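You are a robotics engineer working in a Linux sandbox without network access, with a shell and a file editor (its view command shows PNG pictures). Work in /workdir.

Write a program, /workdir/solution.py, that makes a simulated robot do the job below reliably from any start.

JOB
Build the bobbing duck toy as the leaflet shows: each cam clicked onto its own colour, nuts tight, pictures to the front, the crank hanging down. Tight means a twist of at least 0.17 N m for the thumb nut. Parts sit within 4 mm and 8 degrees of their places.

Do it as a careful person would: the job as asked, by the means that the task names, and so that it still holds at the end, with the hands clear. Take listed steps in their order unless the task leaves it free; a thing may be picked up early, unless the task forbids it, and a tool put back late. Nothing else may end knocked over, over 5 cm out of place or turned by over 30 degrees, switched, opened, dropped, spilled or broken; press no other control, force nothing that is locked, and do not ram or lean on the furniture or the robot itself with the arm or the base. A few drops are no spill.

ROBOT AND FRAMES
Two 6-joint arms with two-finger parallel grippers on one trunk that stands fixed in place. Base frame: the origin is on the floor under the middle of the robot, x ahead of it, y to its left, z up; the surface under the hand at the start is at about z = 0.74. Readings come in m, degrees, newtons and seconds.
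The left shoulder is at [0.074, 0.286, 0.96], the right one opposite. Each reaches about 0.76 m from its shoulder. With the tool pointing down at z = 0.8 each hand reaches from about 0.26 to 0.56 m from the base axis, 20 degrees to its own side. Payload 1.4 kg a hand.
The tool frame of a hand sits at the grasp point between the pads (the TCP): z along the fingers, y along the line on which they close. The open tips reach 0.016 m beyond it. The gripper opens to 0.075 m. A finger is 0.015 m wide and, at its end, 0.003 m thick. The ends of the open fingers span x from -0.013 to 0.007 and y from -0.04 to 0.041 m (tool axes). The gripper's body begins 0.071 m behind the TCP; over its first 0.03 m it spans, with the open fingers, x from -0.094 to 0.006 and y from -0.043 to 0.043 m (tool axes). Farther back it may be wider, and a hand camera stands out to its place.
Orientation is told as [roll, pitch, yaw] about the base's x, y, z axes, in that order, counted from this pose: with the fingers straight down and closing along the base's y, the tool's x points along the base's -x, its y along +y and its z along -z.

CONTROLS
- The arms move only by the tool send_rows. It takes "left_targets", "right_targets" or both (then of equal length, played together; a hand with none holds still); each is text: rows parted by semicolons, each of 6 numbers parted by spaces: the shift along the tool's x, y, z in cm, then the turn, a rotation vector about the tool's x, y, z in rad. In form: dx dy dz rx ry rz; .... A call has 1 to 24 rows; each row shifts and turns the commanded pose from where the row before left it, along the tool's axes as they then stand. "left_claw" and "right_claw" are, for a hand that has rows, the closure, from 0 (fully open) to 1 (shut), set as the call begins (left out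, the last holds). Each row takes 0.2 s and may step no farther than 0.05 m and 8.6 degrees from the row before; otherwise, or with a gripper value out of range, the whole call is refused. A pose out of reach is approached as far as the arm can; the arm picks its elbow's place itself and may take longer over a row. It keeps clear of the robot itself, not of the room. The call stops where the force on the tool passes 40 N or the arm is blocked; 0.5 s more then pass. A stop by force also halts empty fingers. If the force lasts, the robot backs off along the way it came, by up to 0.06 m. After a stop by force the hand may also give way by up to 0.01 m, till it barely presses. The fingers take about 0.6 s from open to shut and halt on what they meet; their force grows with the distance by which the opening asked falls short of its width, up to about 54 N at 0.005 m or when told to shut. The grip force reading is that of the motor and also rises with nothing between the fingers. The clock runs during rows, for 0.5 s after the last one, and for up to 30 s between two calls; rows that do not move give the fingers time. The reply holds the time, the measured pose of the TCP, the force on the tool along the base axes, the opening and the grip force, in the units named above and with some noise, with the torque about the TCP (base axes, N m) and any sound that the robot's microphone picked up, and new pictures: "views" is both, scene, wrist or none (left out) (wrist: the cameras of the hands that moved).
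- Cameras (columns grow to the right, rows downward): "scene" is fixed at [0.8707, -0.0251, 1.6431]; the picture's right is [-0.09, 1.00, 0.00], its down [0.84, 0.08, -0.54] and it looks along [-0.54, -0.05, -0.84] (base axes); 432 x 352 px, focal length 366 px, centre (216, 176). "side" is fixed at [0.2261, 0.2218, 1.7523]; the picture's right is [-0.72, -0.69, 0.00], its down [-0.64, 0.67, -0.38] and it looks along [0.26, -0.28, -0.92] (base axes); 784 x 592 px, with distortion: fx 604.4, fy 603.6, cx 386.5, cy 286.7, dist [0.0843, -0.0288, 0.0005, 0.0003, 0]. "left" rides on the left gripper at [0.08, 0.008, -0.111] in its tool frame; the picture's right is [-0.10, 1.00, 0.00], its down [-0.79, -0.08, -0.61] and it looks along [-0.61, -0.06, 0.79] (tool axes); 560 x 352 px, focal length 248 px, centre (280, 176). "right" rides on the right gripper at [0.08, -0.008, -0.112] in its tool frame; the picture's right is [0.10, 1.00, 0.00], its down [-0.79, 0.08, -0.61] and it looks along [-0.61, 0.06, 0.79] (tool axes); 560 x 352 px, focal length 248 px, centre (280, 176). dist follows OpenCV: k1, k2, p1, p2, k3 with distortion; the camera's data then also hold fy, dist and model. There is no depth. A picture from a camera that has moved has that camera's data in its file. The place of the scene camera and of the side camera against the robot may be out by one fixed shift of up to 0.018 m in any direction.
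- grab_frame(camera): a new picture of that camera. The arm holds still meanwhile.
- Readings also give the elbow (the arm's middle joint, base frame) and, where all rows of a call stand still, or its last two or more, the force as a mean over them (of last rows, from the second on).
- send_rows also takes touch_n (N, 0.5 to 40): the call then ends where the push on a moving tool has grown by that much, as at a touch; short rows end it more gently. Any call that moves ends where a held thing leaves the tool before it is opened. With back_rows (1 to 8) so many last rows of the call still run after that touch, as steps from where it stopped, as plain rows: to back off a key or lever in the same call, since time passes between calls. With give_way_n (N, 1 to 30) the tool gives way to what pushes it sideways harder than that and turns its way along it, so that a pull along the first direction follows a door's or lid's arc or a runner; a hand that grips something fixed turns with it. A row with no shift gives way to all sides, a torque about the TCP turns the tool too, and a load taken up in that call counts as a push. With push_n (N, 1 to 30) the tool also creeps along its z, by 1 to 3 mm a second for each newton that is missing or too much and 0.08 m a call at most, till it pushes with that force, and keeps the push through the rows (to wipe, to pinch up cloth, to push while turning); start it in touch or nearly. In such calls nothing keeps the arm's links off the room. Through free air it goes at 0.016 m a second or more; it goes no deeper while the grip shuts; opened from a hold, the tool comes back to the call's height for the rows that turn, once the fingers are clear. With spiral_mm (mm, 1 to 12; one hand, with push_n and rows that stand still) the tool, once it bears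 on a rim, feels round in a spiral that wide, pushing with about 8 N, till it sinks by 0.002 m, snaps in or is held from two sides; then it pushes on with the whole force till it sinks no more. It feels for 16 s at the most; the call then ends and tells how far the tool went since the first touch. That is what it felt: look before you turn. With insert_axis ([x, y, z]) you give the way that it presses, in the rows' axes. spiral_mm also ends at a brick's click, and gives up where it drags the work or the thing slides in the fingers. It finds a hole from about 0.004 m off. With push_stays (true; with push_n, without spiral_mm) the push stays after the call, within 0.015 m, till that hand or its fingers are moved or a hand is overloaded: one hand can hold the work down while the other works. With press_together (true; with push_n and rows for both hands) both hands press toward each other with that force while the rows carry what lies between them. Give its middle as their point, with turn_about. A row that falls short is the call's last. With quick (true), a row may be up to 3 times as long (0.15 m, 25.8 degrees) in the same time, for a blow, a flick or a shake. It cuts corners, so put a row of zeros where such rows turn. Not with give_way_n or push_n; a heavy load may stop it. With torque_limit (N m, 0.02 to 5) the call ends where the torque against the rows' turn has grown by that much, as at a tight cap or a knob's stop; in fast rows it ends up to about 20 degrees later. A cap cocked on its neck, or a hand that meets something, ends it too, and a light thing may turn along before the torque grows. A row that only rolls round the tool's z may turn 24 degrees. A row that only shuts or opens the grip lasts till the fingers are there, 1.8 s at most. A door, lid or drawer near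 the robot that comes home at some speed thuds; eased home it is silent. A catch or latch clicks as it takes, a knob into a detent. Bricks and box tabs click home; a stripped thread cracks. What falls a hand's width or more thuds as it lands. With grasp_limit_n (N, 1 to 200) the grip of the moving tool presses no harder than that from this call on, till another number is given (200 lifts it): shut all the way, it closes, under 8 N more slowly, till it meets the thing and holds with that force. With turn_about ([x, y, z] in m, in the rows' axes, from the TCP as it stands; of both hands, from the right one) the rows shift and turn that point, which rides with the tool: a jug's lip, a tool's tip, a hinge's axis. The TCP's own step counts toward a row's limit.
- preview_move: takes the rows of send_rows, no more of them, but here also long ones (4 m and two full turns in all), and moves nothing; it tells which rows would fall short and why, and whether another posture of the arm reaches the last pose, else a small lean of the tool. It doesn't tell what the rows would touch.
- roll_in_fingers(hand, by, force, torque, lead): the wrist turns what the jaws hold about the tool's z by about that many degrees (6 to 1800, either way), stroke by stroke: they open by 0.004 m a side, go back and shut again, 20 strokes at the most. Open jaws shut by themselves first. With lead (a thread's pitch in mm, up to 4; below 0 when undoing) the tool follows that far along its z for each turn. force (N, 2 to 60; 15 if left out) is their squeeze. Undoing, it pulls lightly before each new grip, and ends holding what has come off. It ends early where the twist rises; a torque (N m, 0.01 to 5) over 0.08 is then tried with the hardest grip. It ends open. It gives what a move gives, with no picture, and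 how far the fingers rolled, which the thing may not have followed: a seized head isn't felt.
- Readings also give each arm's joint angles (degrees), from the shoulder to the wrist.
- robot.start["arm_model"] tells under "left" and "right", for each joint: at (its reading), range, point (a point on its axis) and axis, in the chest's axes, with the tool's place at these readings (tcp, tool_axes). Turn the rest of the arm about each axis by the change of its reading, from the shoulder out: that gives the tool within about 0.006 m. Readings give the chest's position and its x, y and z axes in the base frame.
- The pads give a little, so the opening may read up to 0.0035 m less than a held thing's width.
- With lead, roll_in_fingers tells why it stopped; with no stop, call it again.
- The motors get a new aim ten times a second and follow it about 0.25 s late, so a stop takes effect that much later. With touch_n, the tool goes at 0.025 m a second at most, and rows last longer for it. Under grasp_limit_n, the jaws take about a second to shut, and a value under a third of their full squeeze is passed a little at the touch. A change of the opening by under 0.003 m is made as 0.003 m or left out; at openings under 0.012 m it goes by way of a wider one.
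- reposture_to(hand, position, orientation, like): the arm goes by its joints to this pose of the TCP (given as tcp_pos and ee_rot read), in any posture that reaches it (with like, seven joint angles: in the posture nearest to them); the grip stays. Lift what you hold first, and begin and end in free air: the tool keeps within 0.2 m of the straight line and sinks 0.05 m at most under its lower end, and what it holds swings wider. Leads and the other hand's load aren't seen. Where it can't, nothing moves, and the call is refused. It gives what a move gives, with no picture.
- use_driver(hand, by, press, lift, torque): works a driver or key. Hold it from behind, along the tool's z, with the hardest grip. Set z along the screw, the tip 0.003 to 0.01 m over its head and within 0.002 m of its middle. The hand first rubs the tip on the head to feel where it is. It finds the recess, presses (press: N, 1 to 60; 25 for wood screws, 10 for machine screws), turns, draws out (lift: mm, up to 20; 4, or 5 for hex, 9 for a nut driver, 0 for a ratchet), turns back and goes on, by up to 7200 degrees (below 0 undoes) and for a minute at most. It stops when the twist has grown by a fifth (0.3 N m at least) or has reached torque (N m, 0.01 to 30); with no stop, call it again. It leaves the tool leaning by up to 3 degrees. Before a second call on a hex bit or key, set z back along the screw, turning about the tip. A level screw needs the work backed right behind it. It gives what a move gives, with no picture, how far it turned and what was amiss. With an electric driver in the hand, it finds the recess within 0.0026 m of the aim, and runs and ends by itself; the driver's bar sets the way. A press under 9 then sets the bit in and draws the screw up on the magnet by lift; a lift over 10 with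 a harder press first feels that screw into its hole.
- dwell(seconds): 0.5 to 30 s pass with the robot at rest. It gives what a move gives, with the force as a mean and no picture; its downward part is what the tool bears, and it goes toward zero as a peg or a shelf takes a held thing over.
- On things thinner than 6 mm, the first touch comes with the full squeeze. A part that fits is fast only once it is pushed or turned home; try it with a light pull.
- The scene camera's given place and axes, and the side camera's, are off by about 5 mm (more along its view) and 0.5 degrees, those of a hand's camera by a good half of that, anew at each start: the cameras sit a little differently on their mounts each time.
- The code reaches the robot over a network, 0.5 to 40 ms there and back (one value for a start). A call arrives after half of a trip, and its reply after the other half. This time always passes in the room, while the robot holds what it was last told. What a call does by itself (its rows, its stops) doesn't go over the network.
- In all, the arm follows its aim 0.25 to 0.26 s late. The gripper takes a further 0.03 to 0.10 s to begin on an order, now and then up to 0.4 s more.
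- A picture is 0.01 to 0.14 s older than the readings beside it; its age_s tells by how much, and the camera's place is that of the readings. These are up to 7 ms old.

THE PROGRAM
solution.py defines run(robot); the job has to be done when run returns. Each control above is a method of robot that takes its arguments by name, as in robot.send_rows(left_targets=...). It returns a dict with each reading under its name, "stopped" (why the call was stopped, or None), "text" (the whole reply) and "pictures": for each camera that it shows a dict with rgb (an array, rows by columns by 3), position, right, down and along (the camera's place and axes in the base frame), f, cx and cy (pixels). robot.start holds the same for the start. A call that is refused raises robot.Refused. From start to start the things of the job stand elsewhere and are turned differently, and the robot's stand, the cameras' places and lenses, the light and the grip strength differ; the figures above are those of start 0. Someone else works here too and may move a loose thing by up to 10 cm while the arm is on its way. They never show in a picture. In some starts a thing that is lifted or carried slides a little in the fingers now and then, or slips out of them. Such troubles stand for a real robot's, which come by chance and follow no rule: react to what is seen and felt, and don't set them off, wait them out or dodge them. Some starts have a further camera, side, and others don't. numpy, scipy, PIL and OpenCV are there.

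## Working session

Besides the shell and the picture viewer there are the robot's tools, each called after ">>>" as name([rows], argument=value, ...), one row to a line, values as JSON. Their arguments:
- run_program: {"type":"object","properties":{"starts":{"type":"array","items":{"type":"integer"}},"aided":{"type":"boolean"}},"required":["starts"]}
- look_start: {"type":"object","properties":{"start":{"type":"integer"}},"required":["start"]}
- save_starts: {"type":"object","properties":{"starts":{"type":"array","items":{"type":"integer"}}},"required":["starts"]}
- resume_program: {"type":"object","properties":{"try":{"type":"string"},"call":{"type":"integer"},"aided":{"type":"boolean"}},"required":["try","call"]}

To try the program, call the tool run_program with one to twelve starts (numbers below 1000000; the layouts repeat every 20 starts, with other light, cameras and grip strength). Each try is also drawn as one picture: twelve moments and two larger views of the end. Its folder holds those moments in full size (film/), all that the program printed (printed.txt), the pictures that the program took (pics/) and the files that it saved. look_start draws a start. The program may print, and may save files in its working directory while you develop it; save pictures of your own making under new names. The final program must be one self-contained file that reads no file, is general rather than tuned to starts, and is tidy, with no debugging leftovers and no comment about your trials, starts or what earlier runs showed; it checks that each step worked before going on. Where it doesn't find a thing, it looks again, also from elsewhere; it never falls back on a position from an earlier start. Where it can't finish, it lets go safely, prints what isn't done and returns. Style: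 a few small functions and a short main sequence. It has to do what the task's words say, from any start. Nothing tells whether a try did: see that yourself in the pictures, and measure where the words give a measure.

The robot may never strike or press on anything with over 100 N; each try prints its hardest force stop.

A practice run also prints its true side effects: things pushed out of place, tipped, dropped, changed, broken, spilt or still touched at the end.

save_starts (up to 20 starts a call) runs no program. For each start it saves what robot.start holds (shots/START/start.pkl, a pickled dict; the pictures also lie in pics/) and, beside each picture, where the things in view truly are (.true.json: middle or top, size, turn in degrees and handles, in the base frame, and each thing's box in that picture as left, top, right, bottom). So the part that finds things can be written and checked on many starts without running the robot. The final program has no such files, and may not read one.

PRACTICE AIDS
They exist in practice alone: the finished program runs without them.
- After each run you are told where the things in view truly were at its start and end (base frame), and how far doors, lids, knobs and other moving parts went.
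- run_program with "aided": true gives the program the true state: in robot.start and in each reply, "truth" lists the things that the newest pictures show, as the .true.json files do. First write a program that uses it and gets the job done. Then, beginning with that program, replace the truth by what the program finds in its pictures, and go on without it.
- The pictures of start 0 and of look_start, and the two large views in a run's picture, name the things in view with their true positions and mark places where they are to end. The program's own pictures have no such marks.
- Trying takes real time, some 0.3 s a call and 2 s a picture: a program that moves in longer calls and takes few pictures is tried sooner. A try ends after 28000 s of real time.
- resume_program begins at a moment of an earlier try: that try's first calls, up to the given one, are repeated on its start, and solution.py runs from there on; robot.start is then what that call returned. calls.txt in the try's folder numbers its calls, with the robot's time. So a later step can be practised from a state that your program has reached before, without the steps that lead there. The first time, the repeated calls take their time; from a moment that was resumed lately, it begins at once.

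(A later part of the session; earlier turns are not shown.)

```bash
cd /workdir && cat src/70_handling.py dev/hooks.py exp/e10.py exp/e11.py exp/e12.py; cat dev/lk.py dev/feas.py dev/lib.py
```

```text
# ------------------------------------------------------------------ handling

HOVER, HOME = 2.5, 1.8
PECKS = [turn(Z, angle)[:2, 0] * radius for radius, angles in (
    (0, (0, 0, 0)), (0.8, (90, 270, 0, 180)), (0, (0, 0)), (1.5, (45, 225, 135, 315)), (2.2, (90, 270, 0, 180))) for angle in angles]
SLACK = {"shaft": covariance((0.4, 0.8, 0.1), (0.05, 1, 0.2)), "deck": covariance((0.5, 0.5, 0.1), (0.05, 0.2, 0.3)),
         "rod": about(pose(28 * Z), covariance((0.3, 0.3, 0.3), (2, 2, 3)))}
ENTRIES = {"shaft": 8, "cam": 6.5}
PUSHES = {"cam": (3, 6), "nut": (4,), "deck": (4, 8), "shaft": (4, 8), "rod": (4, 8)}


def approach(bench, hand, target, watch, gap):
    """Comes to within a gap of a target, which may shift with each look."""
    way = bench.come_near(hand, target())
    length = np.linalg.norm(way)
    watch(bench.look(hand))
    if np.linalg.norm(hand.miss(shifted(target(), way), PAD)[0][:2]) > 2.5:
        hand.line(shifted(target(), way))
    for left in [length / 2] * int(length > 50) + [min(gap, length)]:
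        hand.line(shifted(target(), way * left / max(length, 1)), 8)
        watch(bench.look(hand))


def take(bench, part, plan):
    hand = plan.hand

    def watch(view):
        if not bench.confirm(view, part):
            if not bench.search(view, part):
                part.pose = None
            raise Trouble(f"the {part.name} is not where it was")

    hand.set_opening(plan.width + SPARE_OPENING)
    approach(bench, hand, lambda: part.pose @ plan.approach, watch, 5)
    hand.line(part.pose @ plan.approach, 3)
    hand.settle(part.pose @ plan.approach, within=1.1, tries=3)
    hand.set_opening(0)
    if not max(plan.width - 4.5, 0.3) < hand.width < plan.width + 2:
        hand.set_opening(plan.width + SPARE_OPENING)
        raise Trouble(f"the {part.name} was missed")
    hand.hold(part, plan.grasp)
    hand.heard = ""
    part.mounted = False
    hand.line(shifted(hand.tool(), 22 * Z), 5)


def press(hand, place, force, rocking=(0, 0, 0)):
    """Pushes the held part on its way into a place, and tells how far it still has to go."""
    part, tip = hand.held, inverse(hand.grasp)[:3, 3]
    way = -place.body.pose[:3, 2]
    target = shifted(nudged(part.pose, np.r_[0, 0, 0, np.radians(rocking)]), way * np.clip(place.height(part), 0, 8))
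    hand.push(target @ hand.grasp, force * way, tip)
    return place.height(part)


def slide_in(hand, place, aside):
    """Lowers the held part from over its place, and pushes it home if it has entered."""
    part = hand.held
    entered = max(place.depth - ENTRIES.get(part.kind, 2.5), HOME)
    hand.line(place.pose(entered - 3, aside) @ hand.grasp, 3)
    if place.height(part) > entered and press(hand, place, 2) > entered:
        return False
    height, before = place.height(part), np.inf
    while height > HOME and before - height > 4:
        hand.line(place.pose(max(height - 14, -3), aside) @ hand.grasp, 3)
        height, before = place.height(part), height
    for force in PUSHES.get(part.kind, (8, 15, 22)):
        for rocking in ((0, 0, 0), (0, 1.5, 0), (0, -1.5, 0), (1.5, 0, 0), (-1.5, 0, 0)):
            if press(hand, place, force, rocking) < HOME:
                return True
    return False


def put(bench, hand, place):
    """Brings the held part to a place and into it, feeling round for the way in."""
    def watch(view):
        if hand.held.kind == "cam" and place.depth:
            bench.find_turn(view, place.body)
        if isinstance(place.body, Part):
            bench.confirm(view, place.body, SLACK[place.body.kind])

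    def over(aside=(0, 0)):
        return place.pose(place.depth + HOVER, aside) @ hand.grasp

    approach(bench, hand, over, watch, 1)
    for peck in PECKS:
        aside = peck * ((0.3, 0.7) if hand.held.kind == "cam" else 1)
        hand.settle(over(aside), inverse(hand.grasp)[:3, 3])
        if slide_in(hand, place, aside):
            return
        hand.line(place.pose(place.depth + HOVER + 1.5, aside) @ hand.grasp, 4)
        watch(bench.look(hand))
    raise Trouble(f"the {hand.held.name} does not go in")


def snap_on(bench, hand, place):
    """Turns the crank down by the held cam, and presses the cam until it clicks."""
    bench.turn_shaft(place.body, 0)
    hand.line(place.pose(min(place.height(hand.held), 0)) @ hand.grasp, 3)
    for force in (14, 19, 24, 29, 34):
        if "snap" not in hand.heard:
            press(hand, place, force)
    if "snap" not in hand.heard:
        raise Trouble(f"the {hand.held.name} did not click")


def let_go(bench, hand, width):
    """Opens the fingers, draws back, and returns a view of the part."""
    hand.relax()
    hand.held = None
    hand.set_opening(width + PARTING)
    hand.line(bench.way_out(hand, hand.tool(), bench.relief()), 6)
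    return bench.look(hand)


def survey(bench, hand, wanted):
    """Looks over a hand's side of the mat, from one place after another, until the wanted parts are found."""
    for x, y in ((-100, 270), (-10, 270), (-100, 170), (-100, 340), (-20, 350), (40, 120), (-60, 20), (50, 0)):
        if all(part.pose is not None for part in wanted):
            return
        tool = pose((x, y * SIDE[hand.side], 135), turn(Y, -5) @ POINTING_DOWN)
        if hand.leeway(tool) > 0:
            bench.come_near(hand, tool)
            view = bench.look(hand)
            for part in sorted(wanted, key=lambda part: part.kind == "nut"):
                if part.pose is None:
                    bench.search(view, part)
# ---- development harness (not part of the final program)
import sys, os, time, pickle, traceback
np.set_printoptions(precision=2, suppress=True, linewidth=200)
_LOG = None; _N = [0]; _T0 = time.time(); _BENCH = [None]; _CALLS = [0]; _NOW = [0.0]
def log(*a):
    print('[%d %.0f]' % (_CALLS[0], _NOW[0]), *a, file=_LOG, flush=True)
def p6(m): return '(%.1f %.1f %.1f | %.1f %.1f %.1f)' % (*m[:3, 3], *np.degrees(rotvec(m)))
def d6(a, b):
    r = b[:3, :3] @ a[:3, :3].T
    return '(%.1f %.1f %.1f | %.1f %.1f %.1f)' % (*(b[:3, 3] - a[:3, 3]), *np.degrees(rotvec(r)))
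def _save(view):
    d = view.record; d.update(after={b.name: b.pose for b in view.bodies if b.pose is not None and not b.name.startswith(('finger', 'palm'))}, camera_after=view.photo.pose)
    os.makedirs('look', exist_ok=True); pickle.dump(d, open('look/%03d.pkl' % d['n'], 'wb'))
_orient = Bench.orient
def _logged_orient(self, hand, photo, lost=False):
    before = hand.tool(); base = self.base.pose; t = time.process_time(); _N[0] += 1; n = _N[0]
    record = dict(n=n, f=photo.focal, call=_CALLS[0], kit=self.calibration.kit, rgb=photo.rgb.astype(np.uint8), camera=photo.pose, side=hand.side, width=hand.width, mount=hand.mount, joints=hand.joints,
                  poses={b.name: b.pose for b in self.bodies()}, held=hand.held and hand.held.name, grasp=hand.first_grasp, spread=self.calibration.tool_spread(hand.side, hand.joints), mounted=[p.name for p in self.mounted()], subjects=[])
    try: view = _orient(self, hand, photo, lost)
    except Trouble:
        os.makedirs('look', exist_ok=True); pickle.dump(dict(record, after=record['poses'], camera_after=photo.pose), open('look/%03d.pkl' % n, 'wb')); log('LOOK', n, 'BAD'); raise
    view.record = record; _save(view); moved = np.abs(difference(base, self.base.pose) * (1, 1, 1, 57, 57, 57)).max() > 0.5
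    log('LOOK', n, hand.side[0], d6(before, hand.tool()), ' '.join('%.2f/%d' % (view.found[b].sum() / max(1, len(view.found[b])), len(view.found[b])) for b in (self.mat, self.racks, self.base)), 'base' + d6(base, self.base.pose) if moved else '', '%.1fs' % (time.process_time() - t) if time.process_time() - t > 1 else '')
    return view
Bench.orient = _logged_orient
_vfit = View.fit
def _logged_vfit(self, guesses, watched, least, tries=1):
    b = watched[0]; before = b.pose; ok = _vfit(self, guesses, watched, least, tries)
    if hasattr(self, 'record'):
        if not _QUIET[0]: log('   fit', b.name, 'ok' if ok else 'NO', '%.2f/%d' % (self.share(b), len(self.found[b])), d6(before, b.pose), 's%.0f' % guesses[0].surprise())
        self.record['subjects'].append((b.name,)); _save(self)
    return ok
View.fit = _logged_vfit
_QUIET = [False]; _search = Bench.search
def _logged_search(self, view, part):
    _QUIET[0] = True; t = time.process_time(); ok = _search(self, view, part); _QUIET[0] = False; _save(view)
    log('   search', part.name, p6(part.pose) if ok else 'none', '%.1fs' % (time.process_time() - t)); return ok
Bench.search = _logged_search
_REC = []
_send = Hand.send
def _logged_send(self, aims, **options):
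    before = self.joints; ok = _send(self, aims, **options); r = self.reply; s = self.side
    _REC.append(dict(call=_CALLS[0], side=s, aims=np.array(aims), before=before, joints=self.joints, force=r[s + '_ft_force'], mean=r.get(s + '_mean force'), torque=r[s + '_wrist_torque'], width=self.width, grip=r[s + '_finger_force'], ok=ok, held=self.held and self.held.name, tool=self.tool(), options=options))
    return ok
Hand.send = _logged_send
def snap(name, hand, bench=None):
    hand.send([hand.aim], views='wrist'); p = hand.reply['pictures'][hand.side]
    pickle.dump(dict(picture=p, camera=hand.tool() @ hand.mount, tool=hand.tool(), width=hand.width, grasp=hand.grasp), open(name + '.pkl', 'wb')); cv2.imwrite(name + '.png', p['rgb'][..., ::-1])
class _Robot:
    def __init__(self, robot): self._r = robot; self.start = robot.start
    def __getattr__(self, name):
        f = getattr(self._r, name)
        if not callable(f) or isinstance(f, type): return f
        def call(*a, **k):
            r = f(*a, **k); _CALLS[0] += 1; _NOW[0] = r.get('time', _NOW[0])
            if 'out of reach' in r.get('text', ''): log('SHORT', [l for l in r['text'].split('\n') if 'out of reach' in l])
            if r.get('stopped'): log('STOPPED', name, r['stopped'])
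            extra = [l for l in r.get('text', '').split('\n') if any(w in l.lower() for w in ('sound', 'heard', 'click', 'thud', 'crack'))]
            if extra: log('SOUND', extra)
            return r
        return call
def checkpoint(bench, tag):
    robots = [h.robot for h in bench.hands]; replies = [h.reply for h in bench.hands]
    for h in bench.hands: h.robot = None; h.reply = {k: v for k, v in h.reply.items() if k != 'pictures'}
    state = dict(cal=bench.calibration.__dict__, hands=[{k: (v.name if isinstance(v, Body) else v) for k, v in h.__dict__.items() if k != 'calibration'} for h in bench.hands],
                 bodies={b.name: {k: v for k, v in b.__dict__.items() if k not in ('shape', 'parent', 'goal', 'grips', 'depth', 'symmetries', 'rack')} for b in [bench.base] + bench.parts}, calls=_CALLS[0], n=_N[0])
    os.makedirs('ck', exist_ok=True); pickle.dump(state, open('ck/%d.pkl' % _CALLS[0], 'wb'))
    for h, r, y in zip(bench.hands, robots, replies): h.robot = r; h.reply = y
    log('CHECKPOINT', tag, 'call', _CALLS[0])
def restore(robot, path):
    state = pickle.load(open(path, 'rb')); init = Hand.__init__
    Hand.__init__ = lambda self, robot, side, calibration: setattr(self, 'calibration', calibration)
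    bench = Bench(robot); Hand.__init__ = init
    bench.calibration.__dict__.update(state['cal']); named = {b.name: b for b in [bench.base] + bench.parts}
    for name, d in state['bodies'].items():
        d = dict(d); d.pop('goal', None); named[name].__dict__.update(d)
    for h, d in zip(bench.hands, state['hands']):
        h.heard = ''; h.__dict__.update(d); h.robot = robot; h.held = named.get(h.held)
    _CALLS[0] = state['calls']; _N[0] = state['n']
    return bench
def part(bench, name): return next(p for p in bench.parts if p.name == name)
_main = globals().get('run')
def run(robot):
    global _LOG
    _LOG = open('log.txt', 'w')
    try: (globals().get('experiment') or _main)(_Robot(robot))
    except Exception:
        log(traceback.format_exc()); print(traceback.format_exc()[-600:])
    pickle.dump(_REC, open('sends.pkl', 'wb'))
    log('END real %.0f cpu %.0f' % (time.time() - _T0, time.process_time()))
def _where(hand, place):
    P = inverse(place.pose()) @ hand.held.pose; return p6(P)
def _wrap(name, before=None, after=None):
    f = globals()[name]
    def g(*a, **k):
        if before: log(name, before(*a, **k))
        r = f(*a, **k)
        if after: log(name, '->', after(r, *a, **k))
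        return r
    globals()[name] = g
_wrap('take', lambda b, p, pl: '%s %s w%.0f lean %.0f leeway %.0f' % (p.name, pl.hand.side, pl.width, np.degrees(np.arccos(-(p.pose @ pl.approach)[2, 2].clip(-1, 1))), pl.hand.leeway(p.pose @ pl.approach)),
      lambda r, b, p, pl: 'width %.1f/%.1f grasp off %s' % (pl.hand.held_width, pl.hand.width, p6(inverse(pl.grasp) @ pl.hand.grasp)))
_wrap('slide_in', lambda h, pl, aside: '%s from %s' % (np.round(aside, 1), _where(h, pl)), lambda r, h, pl, aside: '%s %s' % (r, _where(h, pl)))
_press = press
def press(hand, place, force, *a):
    before = _where(hand, place); r = _press(hand, place, force, *a); log('   press', force, a, before, '->', _where(hand, place), hand.reply[hand.side + '_ft_force']); return r
_find_turn = Bench.find_turn
def _logged_find_turn(self, view, shaft):
    a = _find_turn(self, view, shaft); log('   turn %.1f' % a); return a
Bench.find_turn = _logged_find_turn
def do(b,p):
    if not any(h.held is p for h in b.hands):
        plan=Planner(b,p).plan(); take(b,p,plan); checkpoint(b,'held '+p.name); hand,place,width=plan.hand,plan.place,plan.width
    else:
        hand=[h for h in b.hands if h.held is p][0]; width=hand.width+1
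        place=max(goals(p),key=lambda pl: hand.leeway(pl.pose()@hand.grasp))
    put(b,hand,place)
    if p.kind=='cam': snap_on(b,hand,place); p.pose=place.pose()
    v=let_go(b,hand,width); p.mounted=True
    if p.kind=='cam': p.pose=place.pose(); b.find_turn(v,p.parent)
    b.confirm(v,p,SLACK.get(p.kind,covariance((.5,.5,1),(2,2,1)))); log('DONE',p.name,p6(inverse(place.pose())@p.pose)); checkpoint(b,'done '+p.name)
def experiment(robot):
    b=restore(robot,'/workdir/runs/025_start0/ck/107.pkl'); L,R=b.hands
    part(b,'red cam').depth=13.4
    for p in b.parts[3:7]: do(b,p)
    survey(b,R,b.parts); checkpoint(b,'nuts')
    for x,y,z in ((-135,-225,45),(-135,-305,30)):
        for tool in (pose((x,y,z),POINTING_DOWN),pose((x+10,y,z),turn(Y,25)@POINTING_DOWN),pose((x+10,y,z),turn(Z,90)@turn(Y,30)@POINTING_DOWN)):
            if R.leeway(tool)>0:
                try: b.come_near(R,tool); b.look(R)
                except Trouble as t: log(t)
def experiment(robot):
    b=restore(robot,'/workdir/runs/025_start0/ck/107.pkl'); L,R=b.hands; h=R; p=h.held; shaft=p.parent
    place=max(goals(p),key=lambda pl: h.leeway(pl.pose()@h.grasp))
    def crank(v):
        a=b.find_turn(v,shaft); b.confirm(v,shaft,SLACK['shaft']); return a
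    def at(height,tilt,bias): return shaft.pose@pose(rotation=turn(Y,tilt))@pose((bias,0,height))@place.offset
    def rel(tilt): return p6(pose(rotation=turn(Y,-tilt))@inverse(shaft.pose)@p.pose@inverse(place.offset)@pose((0,0,0)))
    def rel(tilt): return p6(inverse(at(0,tilt,0))@p.pose)
    def hei(tilt): return (pose(rotation=turn(Y,-tilt))@inverse(shaft.pose)@p.pose)[2,3]
    approach(b,h,lambda: at(17,0,0)@h.grasp,crank,1)
    tip=inverse(h.grasp)[:3,3]; a=0
    for size,bias in ((0,0),(10,1.3))*13:
        s=1 if a<=0 else -1; tilt=s*size; x=-s*bias
        h.line(at(17,tilt,x)@h.grasp,4); h.settle(at(16.5,tilt,x)@h.grasp,tip); f=rel(tilt)
        h.line(at(4,tilt,x)@h.grasp,0.7); z=hei(tilt)
        log('TRIAL','IN ' if z<7 else 'OUT','shaft %.0f tilt'%a,tilt,'bias',x,'from',f,'to',rel(tilt),h.reply['right_ft_force'])
        if z<7:
            h.line(at(1,0,0)@h.grasp,1); log('   deeper',rel(0))
            b.turn_shaft(shaft,0); h.line(at(2,0,0)@h.grasp,2)
        h.line(shifted(h.tool(),p.pose[:3,2]*(18-hei(0))),2); a=crank(b.look(h))
def experiment(robot):
    b=restore(robot,'/workdir/runs/028_start0/ck/265.pkl'); L,R=b.hands
    p=part(b,'right nut'); plan=Planner(b,p).plan(); take(b,p,plan); h=plan.hand; place=plan.place
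    approach(b,h,lambda: place.pose(place.depth+6)@h.grasp,lambda v: b.confirm(v,part(b,'pond deck'),SLACK['deck']),1)
    h.settle(place.pose(place.depth+5)@h.grasp); checkpoint(b,'over')
    h.line(place.pose(2)@h.grasp,1); log(_where(h,place),h.reply['right_ft_force'])
    press(h,place,3); b.look(h); press(h,place,6)
    for k in range(3):
        r=robot.roll_in_fingers(hand='right',by=360,force=20,torque=0.25,lead=1.0); h.read(r); log(_where(h,place),[l for l in r['text'].split('\n') if not l.startswith(('left','chest','right_j','right_el'))])
        h.held=None; h.take_up_command(); v=b.look(h); p.pose=place.pose(place.height(p)); b.confirm(v,p,covariance((.7,.7,3),(1,1,10))); log('nut',p6(inverse(place.pose())@p.pose)); h.held=p
"""lk.py RUN N [x0 y0 x1 y1 scale] : zoom of a look with the fitted model's edge points"""
from lib import *; from view import *; import glob
G=load(); globals().update(G)
np.set_printoptions(precision=2,suppress=True,linewidth=200)
def rdir(run):
    r,_,s=str(run).partition(':'); return sorted(glob.glob('/workdir/runs/%03d_start%s'%(int(r),s or '*')))[0]
def rd(run,n): return pickle.load(open(rdir(run)+'/look/%03d.pkl'%n,'rb'))
def world(d,key='after'):
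    base=Body('base',base_shape()); B={p.name:p for p in kit_parts(base)}
    B['mat']=Body('mat',Shape().box(np.mean(MAT_X),0,np.ptp(MAT_X),np.ptp(MAT_Y),-3,0,'mat')); B['racks']=Body('racks',racks_shape()); B['base']=base
    for k,b in B.items(): b.pose=d[key].get(k)
    B={k:b for k,b in B.items() if b.pose is not None}
    ph=Photo(dict(rgb=d['rgb'],f=d.get('f',248.),cx=280,cy=176),d['camera_after' if key=='after' else 'camera']); tool=ph.pose@inverse(d['mount'])
    B['palm']=Body('palm',PALM,tool)
    for s,sh in FINGERS.items(): B['finger %d'%s]=Body('finger %d'%s,sh,tool@pose(s*d['width']/2*Y))
    return ph,B
def show(ph,B,box,s,names=None,gamma=1,dots=True):
    im=zoom(ph.rgb,*box,s,0,gamma)
    if dots:
        D=Drawing(ph,list(B.values()))
        for k,b in B.items():
            if names and k not in names or k in('mat','palm'): continue
            e=Edges(D,b,3,2.5)
            if len(e.points):
                for p,ok in zip(e.pixels,e.found()): cv2.circle(im,tuple(int(v) for v in np.round(((p+.5-box[:2])*s-.5)*8)),8,(255,0,255) if ok else (0,0,255),-1,cv2.LINE_AA,3)
    return im
def box_of(ph,body,pad=12):
    p=ph.project(apply(body.pose,body.shape.corners)); lo=np.maximum(p.min(0)-pad,0); hi=np.minimum(p.max(0)+pad,(560,352)); return tuple(int(v) for v in (*lo,*hi))
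if __name__=='__main__':
    ims=[]
    for a in sys.argv[2].split(','):
        d=rd(sys.argv[1],int(a)); ph,B=world(d)
        if len(sys.argv)>5: box=tuple(map(int,sys.argv[3:7])); s=float(sys.argv[7])
        else: box=box_of(ph,B[sys.argv[3] if len(sys.argv)>3 else d['subjects'][0][0]],16); s=min(500/(box[2]-box[0]),500/(box[3]-box[1]))
        ims+=[show(ph,B,box,s)] if ',' in sys.argv[2] else [show(ph,B,box,s,dots=False),show(ph,B,box,s)]
    cv2.imwrite('/workdir/tmp/a.png',grid(ims,min(len(ims),3)))
from lib import *
G=load('69'); globals().update(G)
np.set_printoptions(precision=1,suppress=True,linewidth=200)
def bench(c):
    init=Hand.__init__
    def fake(self,robot,side,cal): self.side,self.calibration,self.held,self.sag=side,cal,None,0
    Hand.__init__=fake; b=Bench(None); Hand.__init__=init
    b.calibration.kit=pose((*c,749)); B={p.name:p for p in b.parts}
    for c,y in(('red',-335),('blue',-270),('green',-205)): B[c+' cam'].pose=pose((50,y,CAMS[c][2]-CAMS[c][1]))
    B['left nut'].pose=pose((-135,-225,0)); B['right nut'].pose=pose((-135,-305,0))
    for c,p in zip(SEATS,((-35,-201),(-55,-273),(-35,-345))): B[c+" cam's duck"].pose=pose((*p,0))
    return b,B
centres=[(359,-110),(359,-60),(359,90),(409,-60),(409,40),(459,-60),(459,-10)]
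def describe(b,p,pl):
    h=pl.hand; t0,t1=p.pose@pl.approach,pl.place.pose()@pl.grasp; R=b.relief(p)
    return '%s%s w%2d t%2d L%2d/%2d c%d/%d'%(h.side[0],'*' if pl.place.body is b.mat else ' ',pl.width,np.degrees(np.arccos(-t0[2,2].clip(-1,1))),min(99,h.leeway(t0)),h.leeway(shifted(t1,(pl.place.depth+8)*Z)),min(9,R.clearance(apply(t0,gripper_cloud(round(min(75,pl.width+14)))))),min(9,R.clearance(apply(t1,gripper_cloud(round(min(75,pl.width+6)))))))
if __name__=='__main__':
    print(centres); W=[bench(c) for c in centres]
    for k in range(len(W[0][0].parts)):
        out=[]; t=time.time()
        for b,B in W:
            p=b.parts[k]
            if len(sys.argv)<2 or p.kind in sys.argv[1:]:
                try: out.append(describe(b,p,Planner(b,p).plan()))
                except (Trouble,ValueError): out.append('none'.ljust(23))
            p.pose=p.goal; p.mounted=True
        if out: print('%-12s'%p.name[:12].replace("cam's",''),'|'.join(out),'%.0fs'%(time.time()-t),flush=True)
import glob,sys,pickle,time
sys.path.insert(0,'/workdir/dev')
def load(upto='99'):
    g={}
    for f in sorted(glob.glob('/workdir/src/*.py')):
        if f.split('/')[-1][:2]<=upto: exec(compile(open(f).read(),f,'exec'),g)
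    return g
```

View /workdir/start0/pics/000_side.png

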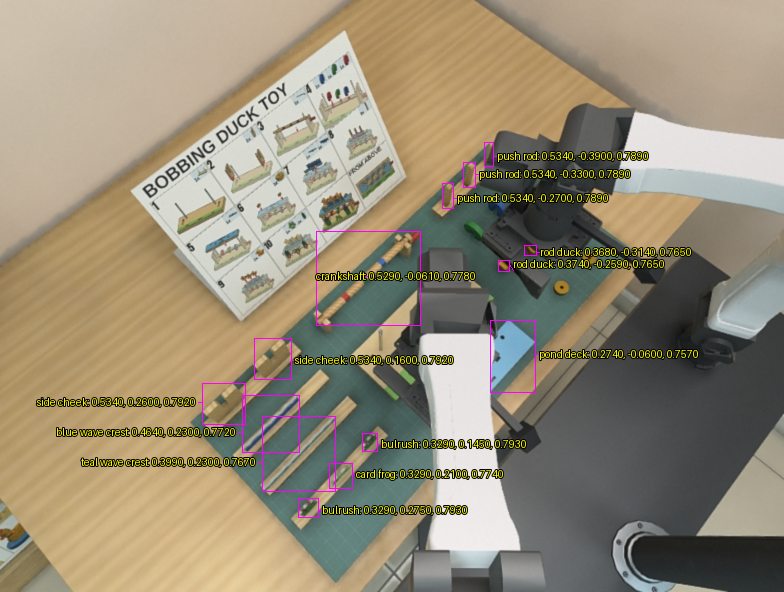

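```bash
cd /workdir && ls runs | tail -12 && ls runs/028_start0 && cat runs/028_start0/log.txt | cut -c1-200 | head -150
```

```text
022_start15
022_start18
022_start3
022_start8
023_start4
024_start4
025_start0
026_start0
027_start0
028_start0
029_start0
030_start0
calls.txt
ck
film
film.png
log.txt
look
pics
printed.txt
sends.pkl
solution.py
[109 198] LOOK 27 r (-1.4 -3.1 -2.8 | -1.2 -0.0 -0.0) 0.99/396 0.97/116 0.99/187 base(0.2 0.6 0.0 | 0.0 0.0 -0.1) 
[109 198]    fit red cam ok 0.89/66 (0.1 0.0 0.3 | -0.2 -0.0 0.0) s1
[109 198]    turn -2.8
[109 198]    fit crank shaft ok 0.86/127 (-0.2 -0.5 -0.0 | -0.0 0.3 -0.0) s1
[112 202] LOOK 28 r (0.3 -0.5 0.2 | -0.1 -0.0 -0.1) 1.00/401 0.96/108 1.00/209  
[112 202]    fit red cam ok 0.89/66 (0.1 0.0 0.2 | -0.2 -0.0 0.0) s1
[112 202]    turn 0.5
[112 202]    fit crank shaft ok 0.91/126 (-0.1 -0.0 -0.0 | -0.0 0.2 -0.1) s0
[115 206] slide_in [0. 0.] from (-0.6 -0.4 16.4 | -0.0 0.1 -0.1)
[118 210]    press 3 ((0, 0, 0),) (1.3 0.8 0.3 | 0.1 -0.1 -0.1) -> (1.3 0.7 0.3 | 0.1 -0.1 -0.1) [-1.9, -0.5, 2.6]
[118 210] slide_in -> True (1.3 0.7 0.3 | 0.1 -0.1 -0.1)
[120 212]    press 14 () (0.9 1.3 0.9 | 0.5 -0.1 0.0) -> (1.2 1.4 0.1 | 0.6 -0.3 0.2) [-1.9, -1.5, 13.2]
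[121 213] SOUND ['heard: snap']
[121 213]    press 19 () (1.2 1.4 0.1 | 0.6 -0.3 0.2) -> (1.1 0.9 -0.9 | 0.3 -0.0 0.0) [0.7, 1.4, 19.0]
[125 218] LOOK 29 r (-0.3 0.0 -0.2 | -0.1 0.0 -0.1) 0.99/372 0.99/135 0.99/209  
[125 218]    turn 7.7
[125 218]    fit red cam ok 0.88/51 (0.1 -0.1 0.1 | -0.4 -0.4 0.3) s0
[125 218] DONE red cam (0.1 -0.1 0.1 | -0.4 -0.4 0.2)
[125 218] CHECKPOINT done red cam call 125
[125 218] take green cam right w44 lean 0 leeway 18
[128 225] LOOK 30 r (1.7 1.6 1.1 | 0.7 -0.4 -0.2) 0.95/700 0.99/100 0.80/61  
[128 225]    fit green cam ok 0.90/67 (-0.0 0.2 0.0 | -0.0 0.0 -0.2) s0
[131 228] LOOK 31 r (0.1 -0.0 -0.1 | 0.1 -0.0 -0.0) 0.95/642 1.00/122 0.83/41  
[131 228]    fit green cam ok 0.85/90 (-0.1 -0.0 0.0 | -0.0 0.0 0.1) s0
[137 235] take -> width 42.6/42.6 grasp off (-0.5 0.0 -0.4 | 0.0 -0.0 0.0)
[137 235] CHECKPOINT held green cam call 137
[139 240] LOOK 32 r (-0.1 -0.2 -2.0 | -0.5 -0.2 0.1) 0.98/409 0.71/73 0.99/212  
[139 240]    fit green cam NO 0.59/78 (0.0 0.0 0.0 | 0.0 0.0 0.0) s0
[139 240]    fit green cam ok 0.88/75 (0.5 0.6 1.3 | -1.4 -0.7 1.0) s2
[139 240]    turn 7.1
[139 240]    fit crank shaft ok 0.91/161 (0.6 0.0 -0.1 | -0.0 -0.3 -0.1) s2
[141 243] LOOK 33 r (-0.5 -0.1 -0.2 | -0.1 -0.0 0.0) 0.99/418 0.84/43 0.95/241  
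[141 243]    fit green cam ok 0.86/76 (0.0 -0.0 -0.0 | 0.0 -0.1 0.1) s0
[141 243]    turn -0.4
[141 243]    fit crank shaft ok 0.91/192 (0.0 -0.1 0.0 | 0.0 0.1 -0.1) s1
[144 246] slide_in [0. 0.] from (0.6 0.5 19.9 | -0.0 -0.0 -0.2)
[146 249]    press 2 () (-0.3 0.0 12.3 | -0.0 0.1 0.0) -> (-0.3 0.1 12.2 | -0.0 0.1 0.0) [2.1, 3.3, 5.8]
[146 249] slide_in -> False (-0.3 0.1 12.2 | -0.0 0.1 0.0)
[148 251] LOOK 34 r (-0.4 -0.8 -0.2 | -0.1 0.1 -0.1) 1.00/402 0.89/44 0.95/243  
[148 251]    fit green cam ok 0.79/73 (0.0 -0.0 -0.0 | -0.0 -0.1 0.1) s0
[148 251]    turn -41.9
[148 251]    fit crank shaft ok 0.88/178 (0.2 -0.5 0.2 | -0.0 -0.0 0.0) s1
[152 256] slide_in [0. 0.] from (-0.0 0.3 19.9 | 0.1 -0.0 -0.1)
[154 259]    press 2 () (0.7 0.8 14.4 | -0.2 -0.0 0.3) -> (1.1 1.1 13.9 | -0.2 -0.2 0.3) [-6.0, -1.8, 5.3]
[154 259] slide_in -> False (1.1 1.1 13.9 | -0.2 -0.2 0.3)
[156 261] LOOK 35 r (1.9 -0.2 -1.3 | -0.5 0.2 0.5) 0.96/332 0.65/37 0.99/288 base(2.6 0.3 0.0 | -0.0 -0.0 0.0) 
[156 261]    fit green cam ok 0.91/75 (0.0 -0.0 0.0 | -0.1 -0.1 0.1) s1
[156 261]    turn -21.2
[156 261]    fit crank shaft ok 0.87/189 (0.9 0.5 0.3 | -0.0 -1.5 0.0) s3
[157 264] slide_in [0. 0.] from (0.2 -0.3 18.8 | -0.0 -0.4 0.0)
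[159 266]    press 2 () (0.1 0.6 12.3 | 0.1 -0.3 -0.2) -> (-0.1 0.5 12.4 | 0.1 -0.3 -0.2) [-2.2, -1.8, 5.4]
[159 266] slide_in -> False (-0.1 0.5 12.4 | 0.1 -0.3 -0.2)
[161 268] LOOK 36 r (-1.3 -0.1 0.6 | 0.0 0.1 -0.2) 0.99/423 0.55/55 1.00/218  
[161 268]    fit green cam ok 0.77/76 (-0.0 -0.0 0.0 | -0.0 -0.1 0.1) s0
[161 268]    turn -31.6
[161 268]    fit crank shaft ok 0.85/188 (0.1 -0.1 0.1 | -0.0 0.5 0.0) s1
[163 271] slide_in [0.  0.6] from (-0.3 -0.0 19.1 | -0.1 -0.1 -0.3)
[165 274]    press 2 () (-1.0 1.6 13.6 | -0.3 0.1 0.1) -> (-1.0 1.6 13.4 | -0.4 0.2 0.1) [-5.1, -2.2, 4.7]
[165 274] slide_in -> False (-1.0 1.6 13.4 | -0.4 0.2 0.1)
[167 276] LOOK 37 r (0.4 -0.1 -0.1 | -0.0 -0.0 0.0) 0.97/410 0.63/43 0.95/237 base(0.6 0.1 0.0 | -0.0 -0.0 -0.0) 
[167 276]    fit green cam ok 0.77/76 (-0.0 0.0 0.0 | -0.0 -0.1 0.1) s0
[167 276]    turn -31.2
[167 276]    fit crank shaft ok 0.87/162 (0.0 0.2 0.0 | 0.0 0.1 -0.0) s0
[168 278] slide_in [-0.  -0.6] from (0.8 -0.0 20.1 | 0.1 -0.3 -0.1)
[170 281]    press 2 () (1.4 0.9 16.7 | 0.1 -0.2 -0.1) -> (1.3 0.9 16.6 | 0.1 -0.2 -0.1) [-5.4, -3.3, 4.0]
[170 281] slide_in -> False (1.3 0.9 16.6 | 0.1 -0.2 -0.1)
[172 282] LOOK 38 r (0.2 0.1 -0.0 | -0.0 -0.0 0.0) 0.98/401 0.67/45 0.96/224  
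[172 282]    fit green cam ok 0.84/76 (0.0 0.0 0.0 | -0.0 -0.1 0.1) s1
[172 282]    turn -39.0
[172 282]    fit crank shaft ok 0.83/199 (-0.0 0.1 -0.0 | 0.0 0.5 -0.0) s1
[175 286] slide_in [0.2 0. ] from (-0.2 0.1 19.7 | 0.0 0.0 0.0)
[177 289]    press 2 () (-0.6 0.4 13.1 | -0.3 0.2 0.4) -> (1.2 0.2 9.8 | -0.6 -0.2 0.5) [-1.8, -0.2, 1.6]
[180 293]    press 3 ((0, 0, 0),) (7.1 1.8 4.1 | -0.0 -1.1 -0.2) -> (7.2 2.0 3.9 | -0.1 -1.1 -0.0) [-4.7, -0.3, 2.8]
[181 294]    press 3 ((0, 1.5, 0),) (7.2 2.0 3.9 | -0.1 -1.1 -0.0) -> (7.7 1.8 3.7 | -0.1 -0.0 0.1) [-2.8, -1.4, 3.0]
[182 296]    press 3 ((0, -1.5, 0),) (7.7 1.8 3.7 | -0.1 -0.0 0.1) -> (8.6 1.6 2.5 | 0.1 -1.0 -0.3) [-2.7, -2.8, 3.1]
[183 297]    press 3 ((1.5, 0, 0),) (8.6 1.6 2.5 | 0.1 -1.0 -0.3) -> (8.1 2.9 -1.0 | 1.6 -1.2 -0.5) [0.3, 1.4, -0.1]
[183 297] slide_in -> True (8.1 2.9 -1.0 | 1.6 -1.2 -0.5)
[185 301] SOUND ['heard: snap']
[185 301]    press 14 () (9.9 2.5 4.9 | 0.8 -2.3 -0.1) -> (11.2 3.8 -2.5 | 1.0 -2.4 -0.1) [2.1, 0.9, 12.4]
[189 306] LOOK 39 r (-1.0 0.6 0.8 | -0.0 -0.1 -0.3) 0.99/408 0.67/49 1.00/242 base(12.7 1.5 0.3 | 0.0 0.0 -1.5) 
[189 306]    turn -12.3
[189 306]    fit green cam ok 0.93/62 (-1.3 0.4 0.9 | 0.3 2.4 -1.8) s3
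[189 306] DONE green cam (-1.0 0.4 1.2 | -0.1 2.4 -1.8)
[189 306] CHECKPOINT done green cam call 189
[189 306] take blue cam right w38 lean 0 leeway 19
[192 314] LOOK 40 r (1.8 1.2 2.2 | 0.6 -0.5 0.0) 0.94/769 1.00/110 0.88/43 base(0.1 -0.9 -0.0 | 0.0 0.0 0.0) 
[192 314]    fit blue cam ok 0.90/62 (-0.2 0.2 0.0 | -0.0 -0.0 -0.3) s0
[195 318] LOOK 41 r (0.0 0.5 -0.1 | 0.1 -0.0 0.0) 0.96/736 1.00/126 0.79/19  
[195 318]    fit blue cam ok 0.84/76 (-0.1 0.0 0.0 | -0.0 0.0 0.3) s0
[198 322] take -> width 36.5/36.5 grasp off (-0.2 0.0 -1.6 | 0.0 -0.0 0.0)
[198 322] CHECKPOINT held blue cam call 198
[200 326] LOOK 42 r (-0.7 -1.7 -1.1 | -0.7 0.0 -0.0) 0.95/415 0.85/61 0.93/248 base(-0.2 0.7 0.0 | 0.0 0.0 -0.1) 
[200 326]    fit blue cam ok 0.86/75 (0.1 0.3 0.2 | -0.2 0.0 0.0) s2
[200 326]    turn -11.1
[200 326]    fit crank shaft ok 0.77/131 (-0.8 1.2 -0.2 | -0.0 0.2 0.0) s3
[203 331] LOOK 43 r (0.4 -0.7 -0.1 | -0.1 -0.0 -0.1) 0.97/402 0.91/65 0.93/232  
[203 331]    fit blue cam ok 0.88/75 (0.0 0.3 0.2 | -0.2 0.0 -0.0) s1
[203 331]    turn -0.4
[203 331]    fit crank shaft ok 0.87/183 (-0.4 0.1 -0.0 | -0.0 -0.1 -0.1) s1
[204 333] slide_in [0. 0.] from (0.2 -0.4 29.4 | 0.2 -0.1 0.0)
[206 336]    press 2 () (0.9 0.2 21.9 | 0.3 -0.3 -0.4) -> (0.9 0.1 21.8 | 0.3 -0.3 -0.4) [-0.9, 0.1, 5.5]
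[206 336] slide_in -> False (0.9 0.1 21.8 | 0.3 -0.3 -0.4)
[208 338] LOOK 44 r (-0.2 0.2 -0.4 | -0.0 -0.0 -0.1) 0.97/403 0.96/72 0.91/208  
[208 338]    fit blue cam ok 0.84/68 (0.1 0.3 0.2 | -0.2 0.0 0.0) s1
[208 338]    turn -28.5
[208 338]    fit crank shaft ok 0.85/177 (0.3 -0.2 0.1 | -0.1 -0.2 0.2) s2
[210 341] slide_in [0. 0.] from (-0.1 0.3 27.2 | 0.2 -0.0 -0.1)
[212 344]    press 2 () (0.1 0.7 21.4 | -0.1 0.1 -0.0) -> (0.5 0.8 21.2 | -0.1 -0.0 -0.1) [-4.1, -0.6, 5.9]
[212 344] slide_in -> False (0.5 0.8 21.2 | -0.1 -0.0 -0.1)
[214 346] LOOK 45 r (0.5 -0.2 -0.2 | -0.2 0.1 0.3) 0.94/335 0.86/51 0.97/268  
[214 346]    fit blue cam ok 0.75/75 (-0.0 0.3 0.2 | -0.2 -0.0 -0.0) s1
[214 346]    turn -29.8
[214 346]    fit crank shaft ok 0.91/124 (-0.0 -0.8 -0.0 | 0.0 -0.1 -0.0) s1
[215 348] slide_in [0. 0.] from (0.7 0.7 28.6 | 0.2 0.0 0.2)
[217 351]    press 2 () (0.7 0.7 20.9 | 0.1 -0.2 -0.1) -> (0.6 0.6 20.7 | 0.1 -0.1 -0.1) [-5.2, -1.8, 5.7]
[217 351] slide_in -> False (0.6 0.6 20.7 | 0.1 -0.1 -0.1)
[219 353] LOOK 46 r (0.1 -0.2 -0.0 | -0.1 -0.0 0.0) 0.94/337 0.83/48 0.96/286  
[219 353]    fit blue cam ok 0.76/75 (-0.0 0.3 0.2 | -0.2 0.0 -0.1) s1
[219 353]    turn -26.8
[219 353]    fit crank shaft ok 0.89/120 (0.4 -0.3 0.2 | -0.0 -0.2 -0.0) s1
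[220 355] slide_in [0.  0.6] from (0.8 0.6 29.2 | -0.0 -0.1 -0.1)
[222 358]    press 2 () (0.3 0.7 21.0 | -0.2 -0.1 -0.1) -> (0.3 0.6 20.9 | -0.2 -0.2 -0.1) [-3.6, -1.4, 5.3]
[222 358] slide_in -> False (0.3 0.6 20.9 | -0.2 -0.2 -0.1)
[224 360] LOOK 47 r (-0.2 -0.0 -0.1 | 0.0 0.1 0.0) 0.94/352 0.89/53 0.96/247  
[224 360]    fit blue cam ok 0.80/75 (-0.0 0.2 0.2 | -0.2 0.0 -0.0) s1
[224 360]    turn -28.2
[224 360]    fit crank shaft ok 0.88/116 (-0.0 -0.4 -0.0 | 0.0 -0.2 -0.1) s1
[225 362] slide_in [-0.  -0.6] from (0.4 -0.4 28.7 | -0.1 0.1 -0.2)
[229 368]    press 3 ((0, 0, 0),) (-1.0 -0.5 -1.5 | -0.1 0.2 -0.0) -> (-0.3 0.1 -1.6 | 0.0 -0.0 -0.2) [0.2, 1.8, 1.2]
[229 368] slide_in -> True (-0.3 0.1 -1.6 | 0.0 -0.0 -0.2)
[231 372] SOUND ['heard: snap']
[231 372]    press 14 () (-1.0 -1.0 -1.2 | -0.2 -0.0 -0.1) -> (-0.8 -0.3 -3.2 | -0.1 0.0 -0.2) [3.6, 3.6, 13.0]
[235 376] LOOK 48 r (-0.3 0.6 0.4 | 0.0 -0.1 -0.3) 0.96/389 0.96/70 0.92/240  
[235 376]    turn 1.9
[235 376]    fit blue cam ok 0.90/46 (-0.2 -0.3 -0.8 | 0.4 0.2 -0.3) s1
[235 376] DONE blue cam (-0.2 -0.3 -0.8 | 0.4 0.2 -0.3)
[235 376] CHECKPOINT done blue cam call 235
[235 376] take pond deck right w58 lean 0 leeway 23
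[238 383] LOOK 49 r (0.2 -0.8 -1.3 | -0.4 -0.1 0.0) 0.91/252 0.50/28 0.98/261 base(-0.6 -0.0 -0.0 | -0.0 -0.0 0.0) 
[238 383]    fit pond deck ok 0.89/446 (-0.3 0.0 0.1 | 0.1 0.0 0.0) s1
[240 386] LOOK 50 r (0.7 -0.3 0.1 | -0.0 -0.1 -0.0) 0.94/219 1.00/17 1.00/268  
[240 386]    fit pond deck ok 0.92/478 (-0.0 0.0 0.1 | -0.1 0.0 -0.0) s1
[244 391] take -> width 57.4/57.4 grasp off (0.4 0.0 -0.4 | 0.0 0.1 0.0)
[244 391] CHECKPOINT held pond deck call 244
[246 395] LOOK 51 r (-1.2 1.3 1.2 | 0.3 0.1 -0.1) 0.99/570 0.93/43 0.00/0  
[246 395]    fit pond deck ok 0.93/446 (0.3 0.1 0.3 | 0.0 0.0 -0.0) s2
[249 398] LOOK 52 r (-0.8 0.9 0.2 | 0.0 0.0 0.2) 0.99/570 0.72/46 0.00/0  
[249 398]    fit pond deck ok 0.94/448 (0.3 0.1 0.3 | -0.0 0.0 -0.0) s2
[255 403] slide_in [0. 0.] from (-0.8 -1.0 16.8 | -0.3 0.5 -0.1)
[258 406]    press 4 ((0, 0, 0),) (0.2 -0.1 -0.2 | -0.2 0.2 0.0) -> (0.2 -0.1 -0.5 | -0.1 0.1 -0.0) [-1.5, -0.4, 3.3]
```

```bash
cd /workdir && cat exp/e9.py; head -40 runs/025_start0/log.txt | cut -c1-160; tail -3 runs/025_start0/log.txt; tail -22 runs/028_start0/log.txt | cut -c1-160
```

```text
def do(b,p):
    plan=Planner(b,p).plan(); take(b,p,plan); checkpoint(b,'held '+p.name)
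    put(b,plan.hand,plan.place); v=let_go(b,plan.hand,plan.width); p.mounted=True
    b.confirm(v,p,SLACK.get(p.kind,covariance((.5,.5,1),(2,2,1)))); log('DONE',p.name,p6(inverse(plan.place.pose())@p.pose)); checkpoint(b,'done '+p.name)
def experiment(robot):
    b=Bench(robot); L,R=b.hands
    b.park(L); b.find_kit(R); survey(b,R,b.parts); b.park(R); b.find_kit(L); checkpoint(b,'surveyed')
    for p in b.parts[:4]: do(b,p)
[5 9] LOOK 1 r (18.0 -23.3 -0.8 | 2.1 0.8 3.4) 0.87/879 0.98/303 0.99/348  
[7 14] LOOK 2 r (0.1 -2.1 0.2 | 0.6 -0.2 -0.0) 0.90/694 0.99/108 0.98/289  
[7 14]    search red cam none 0.1s
[7 14]    search green cam (50.0 -205.2 12.3 | 0.0 0.0 0.1) 0.5s
[7 14]    search blue cam (50.1 -270.2 20.5 | 0.0 0.0 0.3) 0.5s
[7 14]    search red cam's duck (-43.3 -253.4 0.0 | 0.3 -0.0 -110.0) 1.7s
[7 14]    search green cam's duck (-35.5 -344.9 1.0 | -0.2 -0.1 -0.3) 1.1s
[7 14]    search blue cam's duck (-35.4 -201.6 1.0 | 0.2 -0.1 0.7) 0.6s
[7 14]    search left nut none 0.4s
[7 14]    search right nut none 0.4s
[9 22] LOOK 3 r (-0.1 0.5 0.0 | -0.0 -0.0 0.1) 0.94/595 0.99/107 0.99/228  
[9 22]    search red cam (49.9 -335.2 8.4 | -0.1 -0.0 -0.1) 0.6s
[9 22]    search left nut none 0.3s
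[9 22]    search right nut none 0.3s
[11 28] LOOK 4 r (0.6 -1.5 -0.5 | -0.4 -0.0 -0.0) 0.96/741 0.99/165 0.94/453  
[11 28]    search left nut none 0.2s
[11 28]    search right nut none 0.2s
[13 32] LOOK 5 r (0.4 1.7 0.1 | 0.5 -0.2 -0.1) 0.96/597 0.99/79 1.00/146  
[13 32]    search left nut none 0.6s
[13 32]    search right nut none 0.6s
[15 38] LOOK 6 r (-0.2 -0.9 -0.8 | -0.6 -0.0 0.1) 0.95/659 0.98/191 0.98/271  
[15 38]    search left nut none 0.6s
[15 38]    search right nut none 0.6s
[17 43] LOOK 7 r (0.3 -0.6 -1.0 | -0.3 0.0 0.0) 0.97/735 0.99/367 0.99/417  
[17 43]    search left nut none 0.5s
[17 43]    search right nut none 0.5s
[19 48] LOOK 8 r (0.2 -0.1 0.0 | -0.1 0.0 -0.1) 0.96/566 0.99/315 0.97/233  
[19 48]    search left nut none 0.6s
[19 48]    search right nut none 0.6s
[22 60] LOOK 9 l (-1.8 -1.4 0.0 | -0.6 -1.1 1.6) 0.96/447 0.99/409 0.99/372  
[22 60] CHECKPOINT surveyed call 22
[22 60] take right cheek left w58 lean 40 leeway 21
[25 66] LOOK 10 l (-0.7 2.2 -1.7 | 0.3 0.0 -0.1) 0.94/127 0.98/128 0.00/0  
[25 66]    fit right cheek ok 0.87/217 (-0.1 0.1 0.0 | 0.0 0.0 -0.2) s0
[27 69] LOOK 11 l (0.6 0.1 0.0 | -0.0 -0.0 -0.1) 0.96/231 0.95/279 0.00/0  
[27 69]    fit right cheek ok 0.94/214 (-0.1 -0.1 0.0 | -0.0 0.0 0.0) s0
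[30 73] take -> width 57.1/57.1 grasp off (0.3 0.0 -0.4 | 0.0 -0.1 0.0)
[30 73] CHECKPOINT held right cheek call 30
[33 81] LOOK 12 l (-1.3 1.8 -4.3 | 0.9 0.1 0.2) 0.99/291 0.96/102 0.97/200  
[33 81]    fit right cheek ok 0.91/211 (0.4 0.7 0.2 | 0.6 -0.2 -0.1) s2
[133 228] DONE red cam (-0.0 8.8 2.3 | 1.6 -0.4 1.1)
[133 228] CHECKPOINT done red cam call 133
[133 228] END real 248 cpu 27
[246 395] LOOK 51 r (-1.2 1.3 1.2 | 0.3 0.1 -0.1) 0.99/570 0.93/43 0.00/0  
[246 395]    fit pond deck ok 0.93/446 (0.3 0.1 0.3 | 0.0 0.0 -0.0) s2
[249 398] LOOK 52 r (-0.8 0.9 0.2 | 0.0 0.0 0.2) 0.99/570 0.72/46 0.00/0  
[249 398]    fit pond deck ok 0.94/448 (0.3 0.1 0.3 | -0.0 0.0 -0.0) s2
[255 403] slide_in [0. 0.] from (-0.8 -1.0 16.8 | -0.3 0.5 -0.1)
[258 406]    press 4 ((0, 0, 0),) (0.2 -0.1 -0.2 | -0.2 0.2 0.0) -> (0.2 -0.1 -0.5 | -0.1 0.1 -0.0) [-1.5, -0.4, 3.3]
[258 406] slide_in -> True (0.2 -0.1 -0.5 | -0.1 0.1 -0.0)
[262 411] LOOK 53 r (0.2 -0.4 -0.3 | -0.1 0.0 -0.1) 0.99/607 0.78/63 0.96/97 base(0.7 0.7 0.0 | -0.0 0.0 -0.1) 
[262 411]    fit pond deck ok 0.90/449 (0.2 -0.3 0.0 | -0.0 0.0 -0.1) s1
[262 411] DONE pond deck (-0.2 -1.3 -0.1 | -0.2 0.1 -0.0)
[262 411] CHECKPOINT done pond deck call 262
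[265 418] LOOK 54 r (2.4 0.3 2.6 | 0.9 -0.5 0.1) 0.94/775 0.90/71 1.00/209 base(-0.7 -1.2 -0.0 | -0.0 -0.0 0.1) 
[265 418]    search left nut (-135.1 -305.1 -0.0 | -0.1 -0.2 0.1) 1.4s
[265 418]    search right nut (-135.2 -224.9 -0.0 | 0.1 -0.2 20.7) 1.1s
[265 418] CHECKPOINT nuts call 265
[267 424] LOOK 55 r (0.7 -1.2 -0.0 | -0.0 -0.2 0.0) 0.93/1077 1.00/1 0.99/179 base(-0.2 -0.6 -0.0 | -0.0 0.0 0.0) 
[269 428] LOOK 56 r (1.2 0.2 -1.2 | -0.1 -0.3 -0.0) 0.99/884 0.00/0 1.00/132  
[271 434] LOOK 57 r (-0.9 -2.2 0.2 | -0.6 -0.2 -0.1) 0.98/667 0.00/0 0.96/52  
[273 440] LOOK 58 r (1.7 3.2 1.2 | 0.8 -0.2 0.2) 0.91/890 0.83/12 1.00/123 base(-0.7 -0.3 -0.0 | 0.0 -0.0 0.0) 
[275 444] LOOK 59 r (1.1 -0.5 -1.0 | -0.0 -0.2 0.0) 0.98/682 0.00/0 1.00/86  
[278 451] LOOK 60 r (-0.9 -1.7 1.0 | -0.6 -0.1 0.1) 0.99/672 0.00/0 0.00/0  
[278 451] END real 410 cpu 32
```

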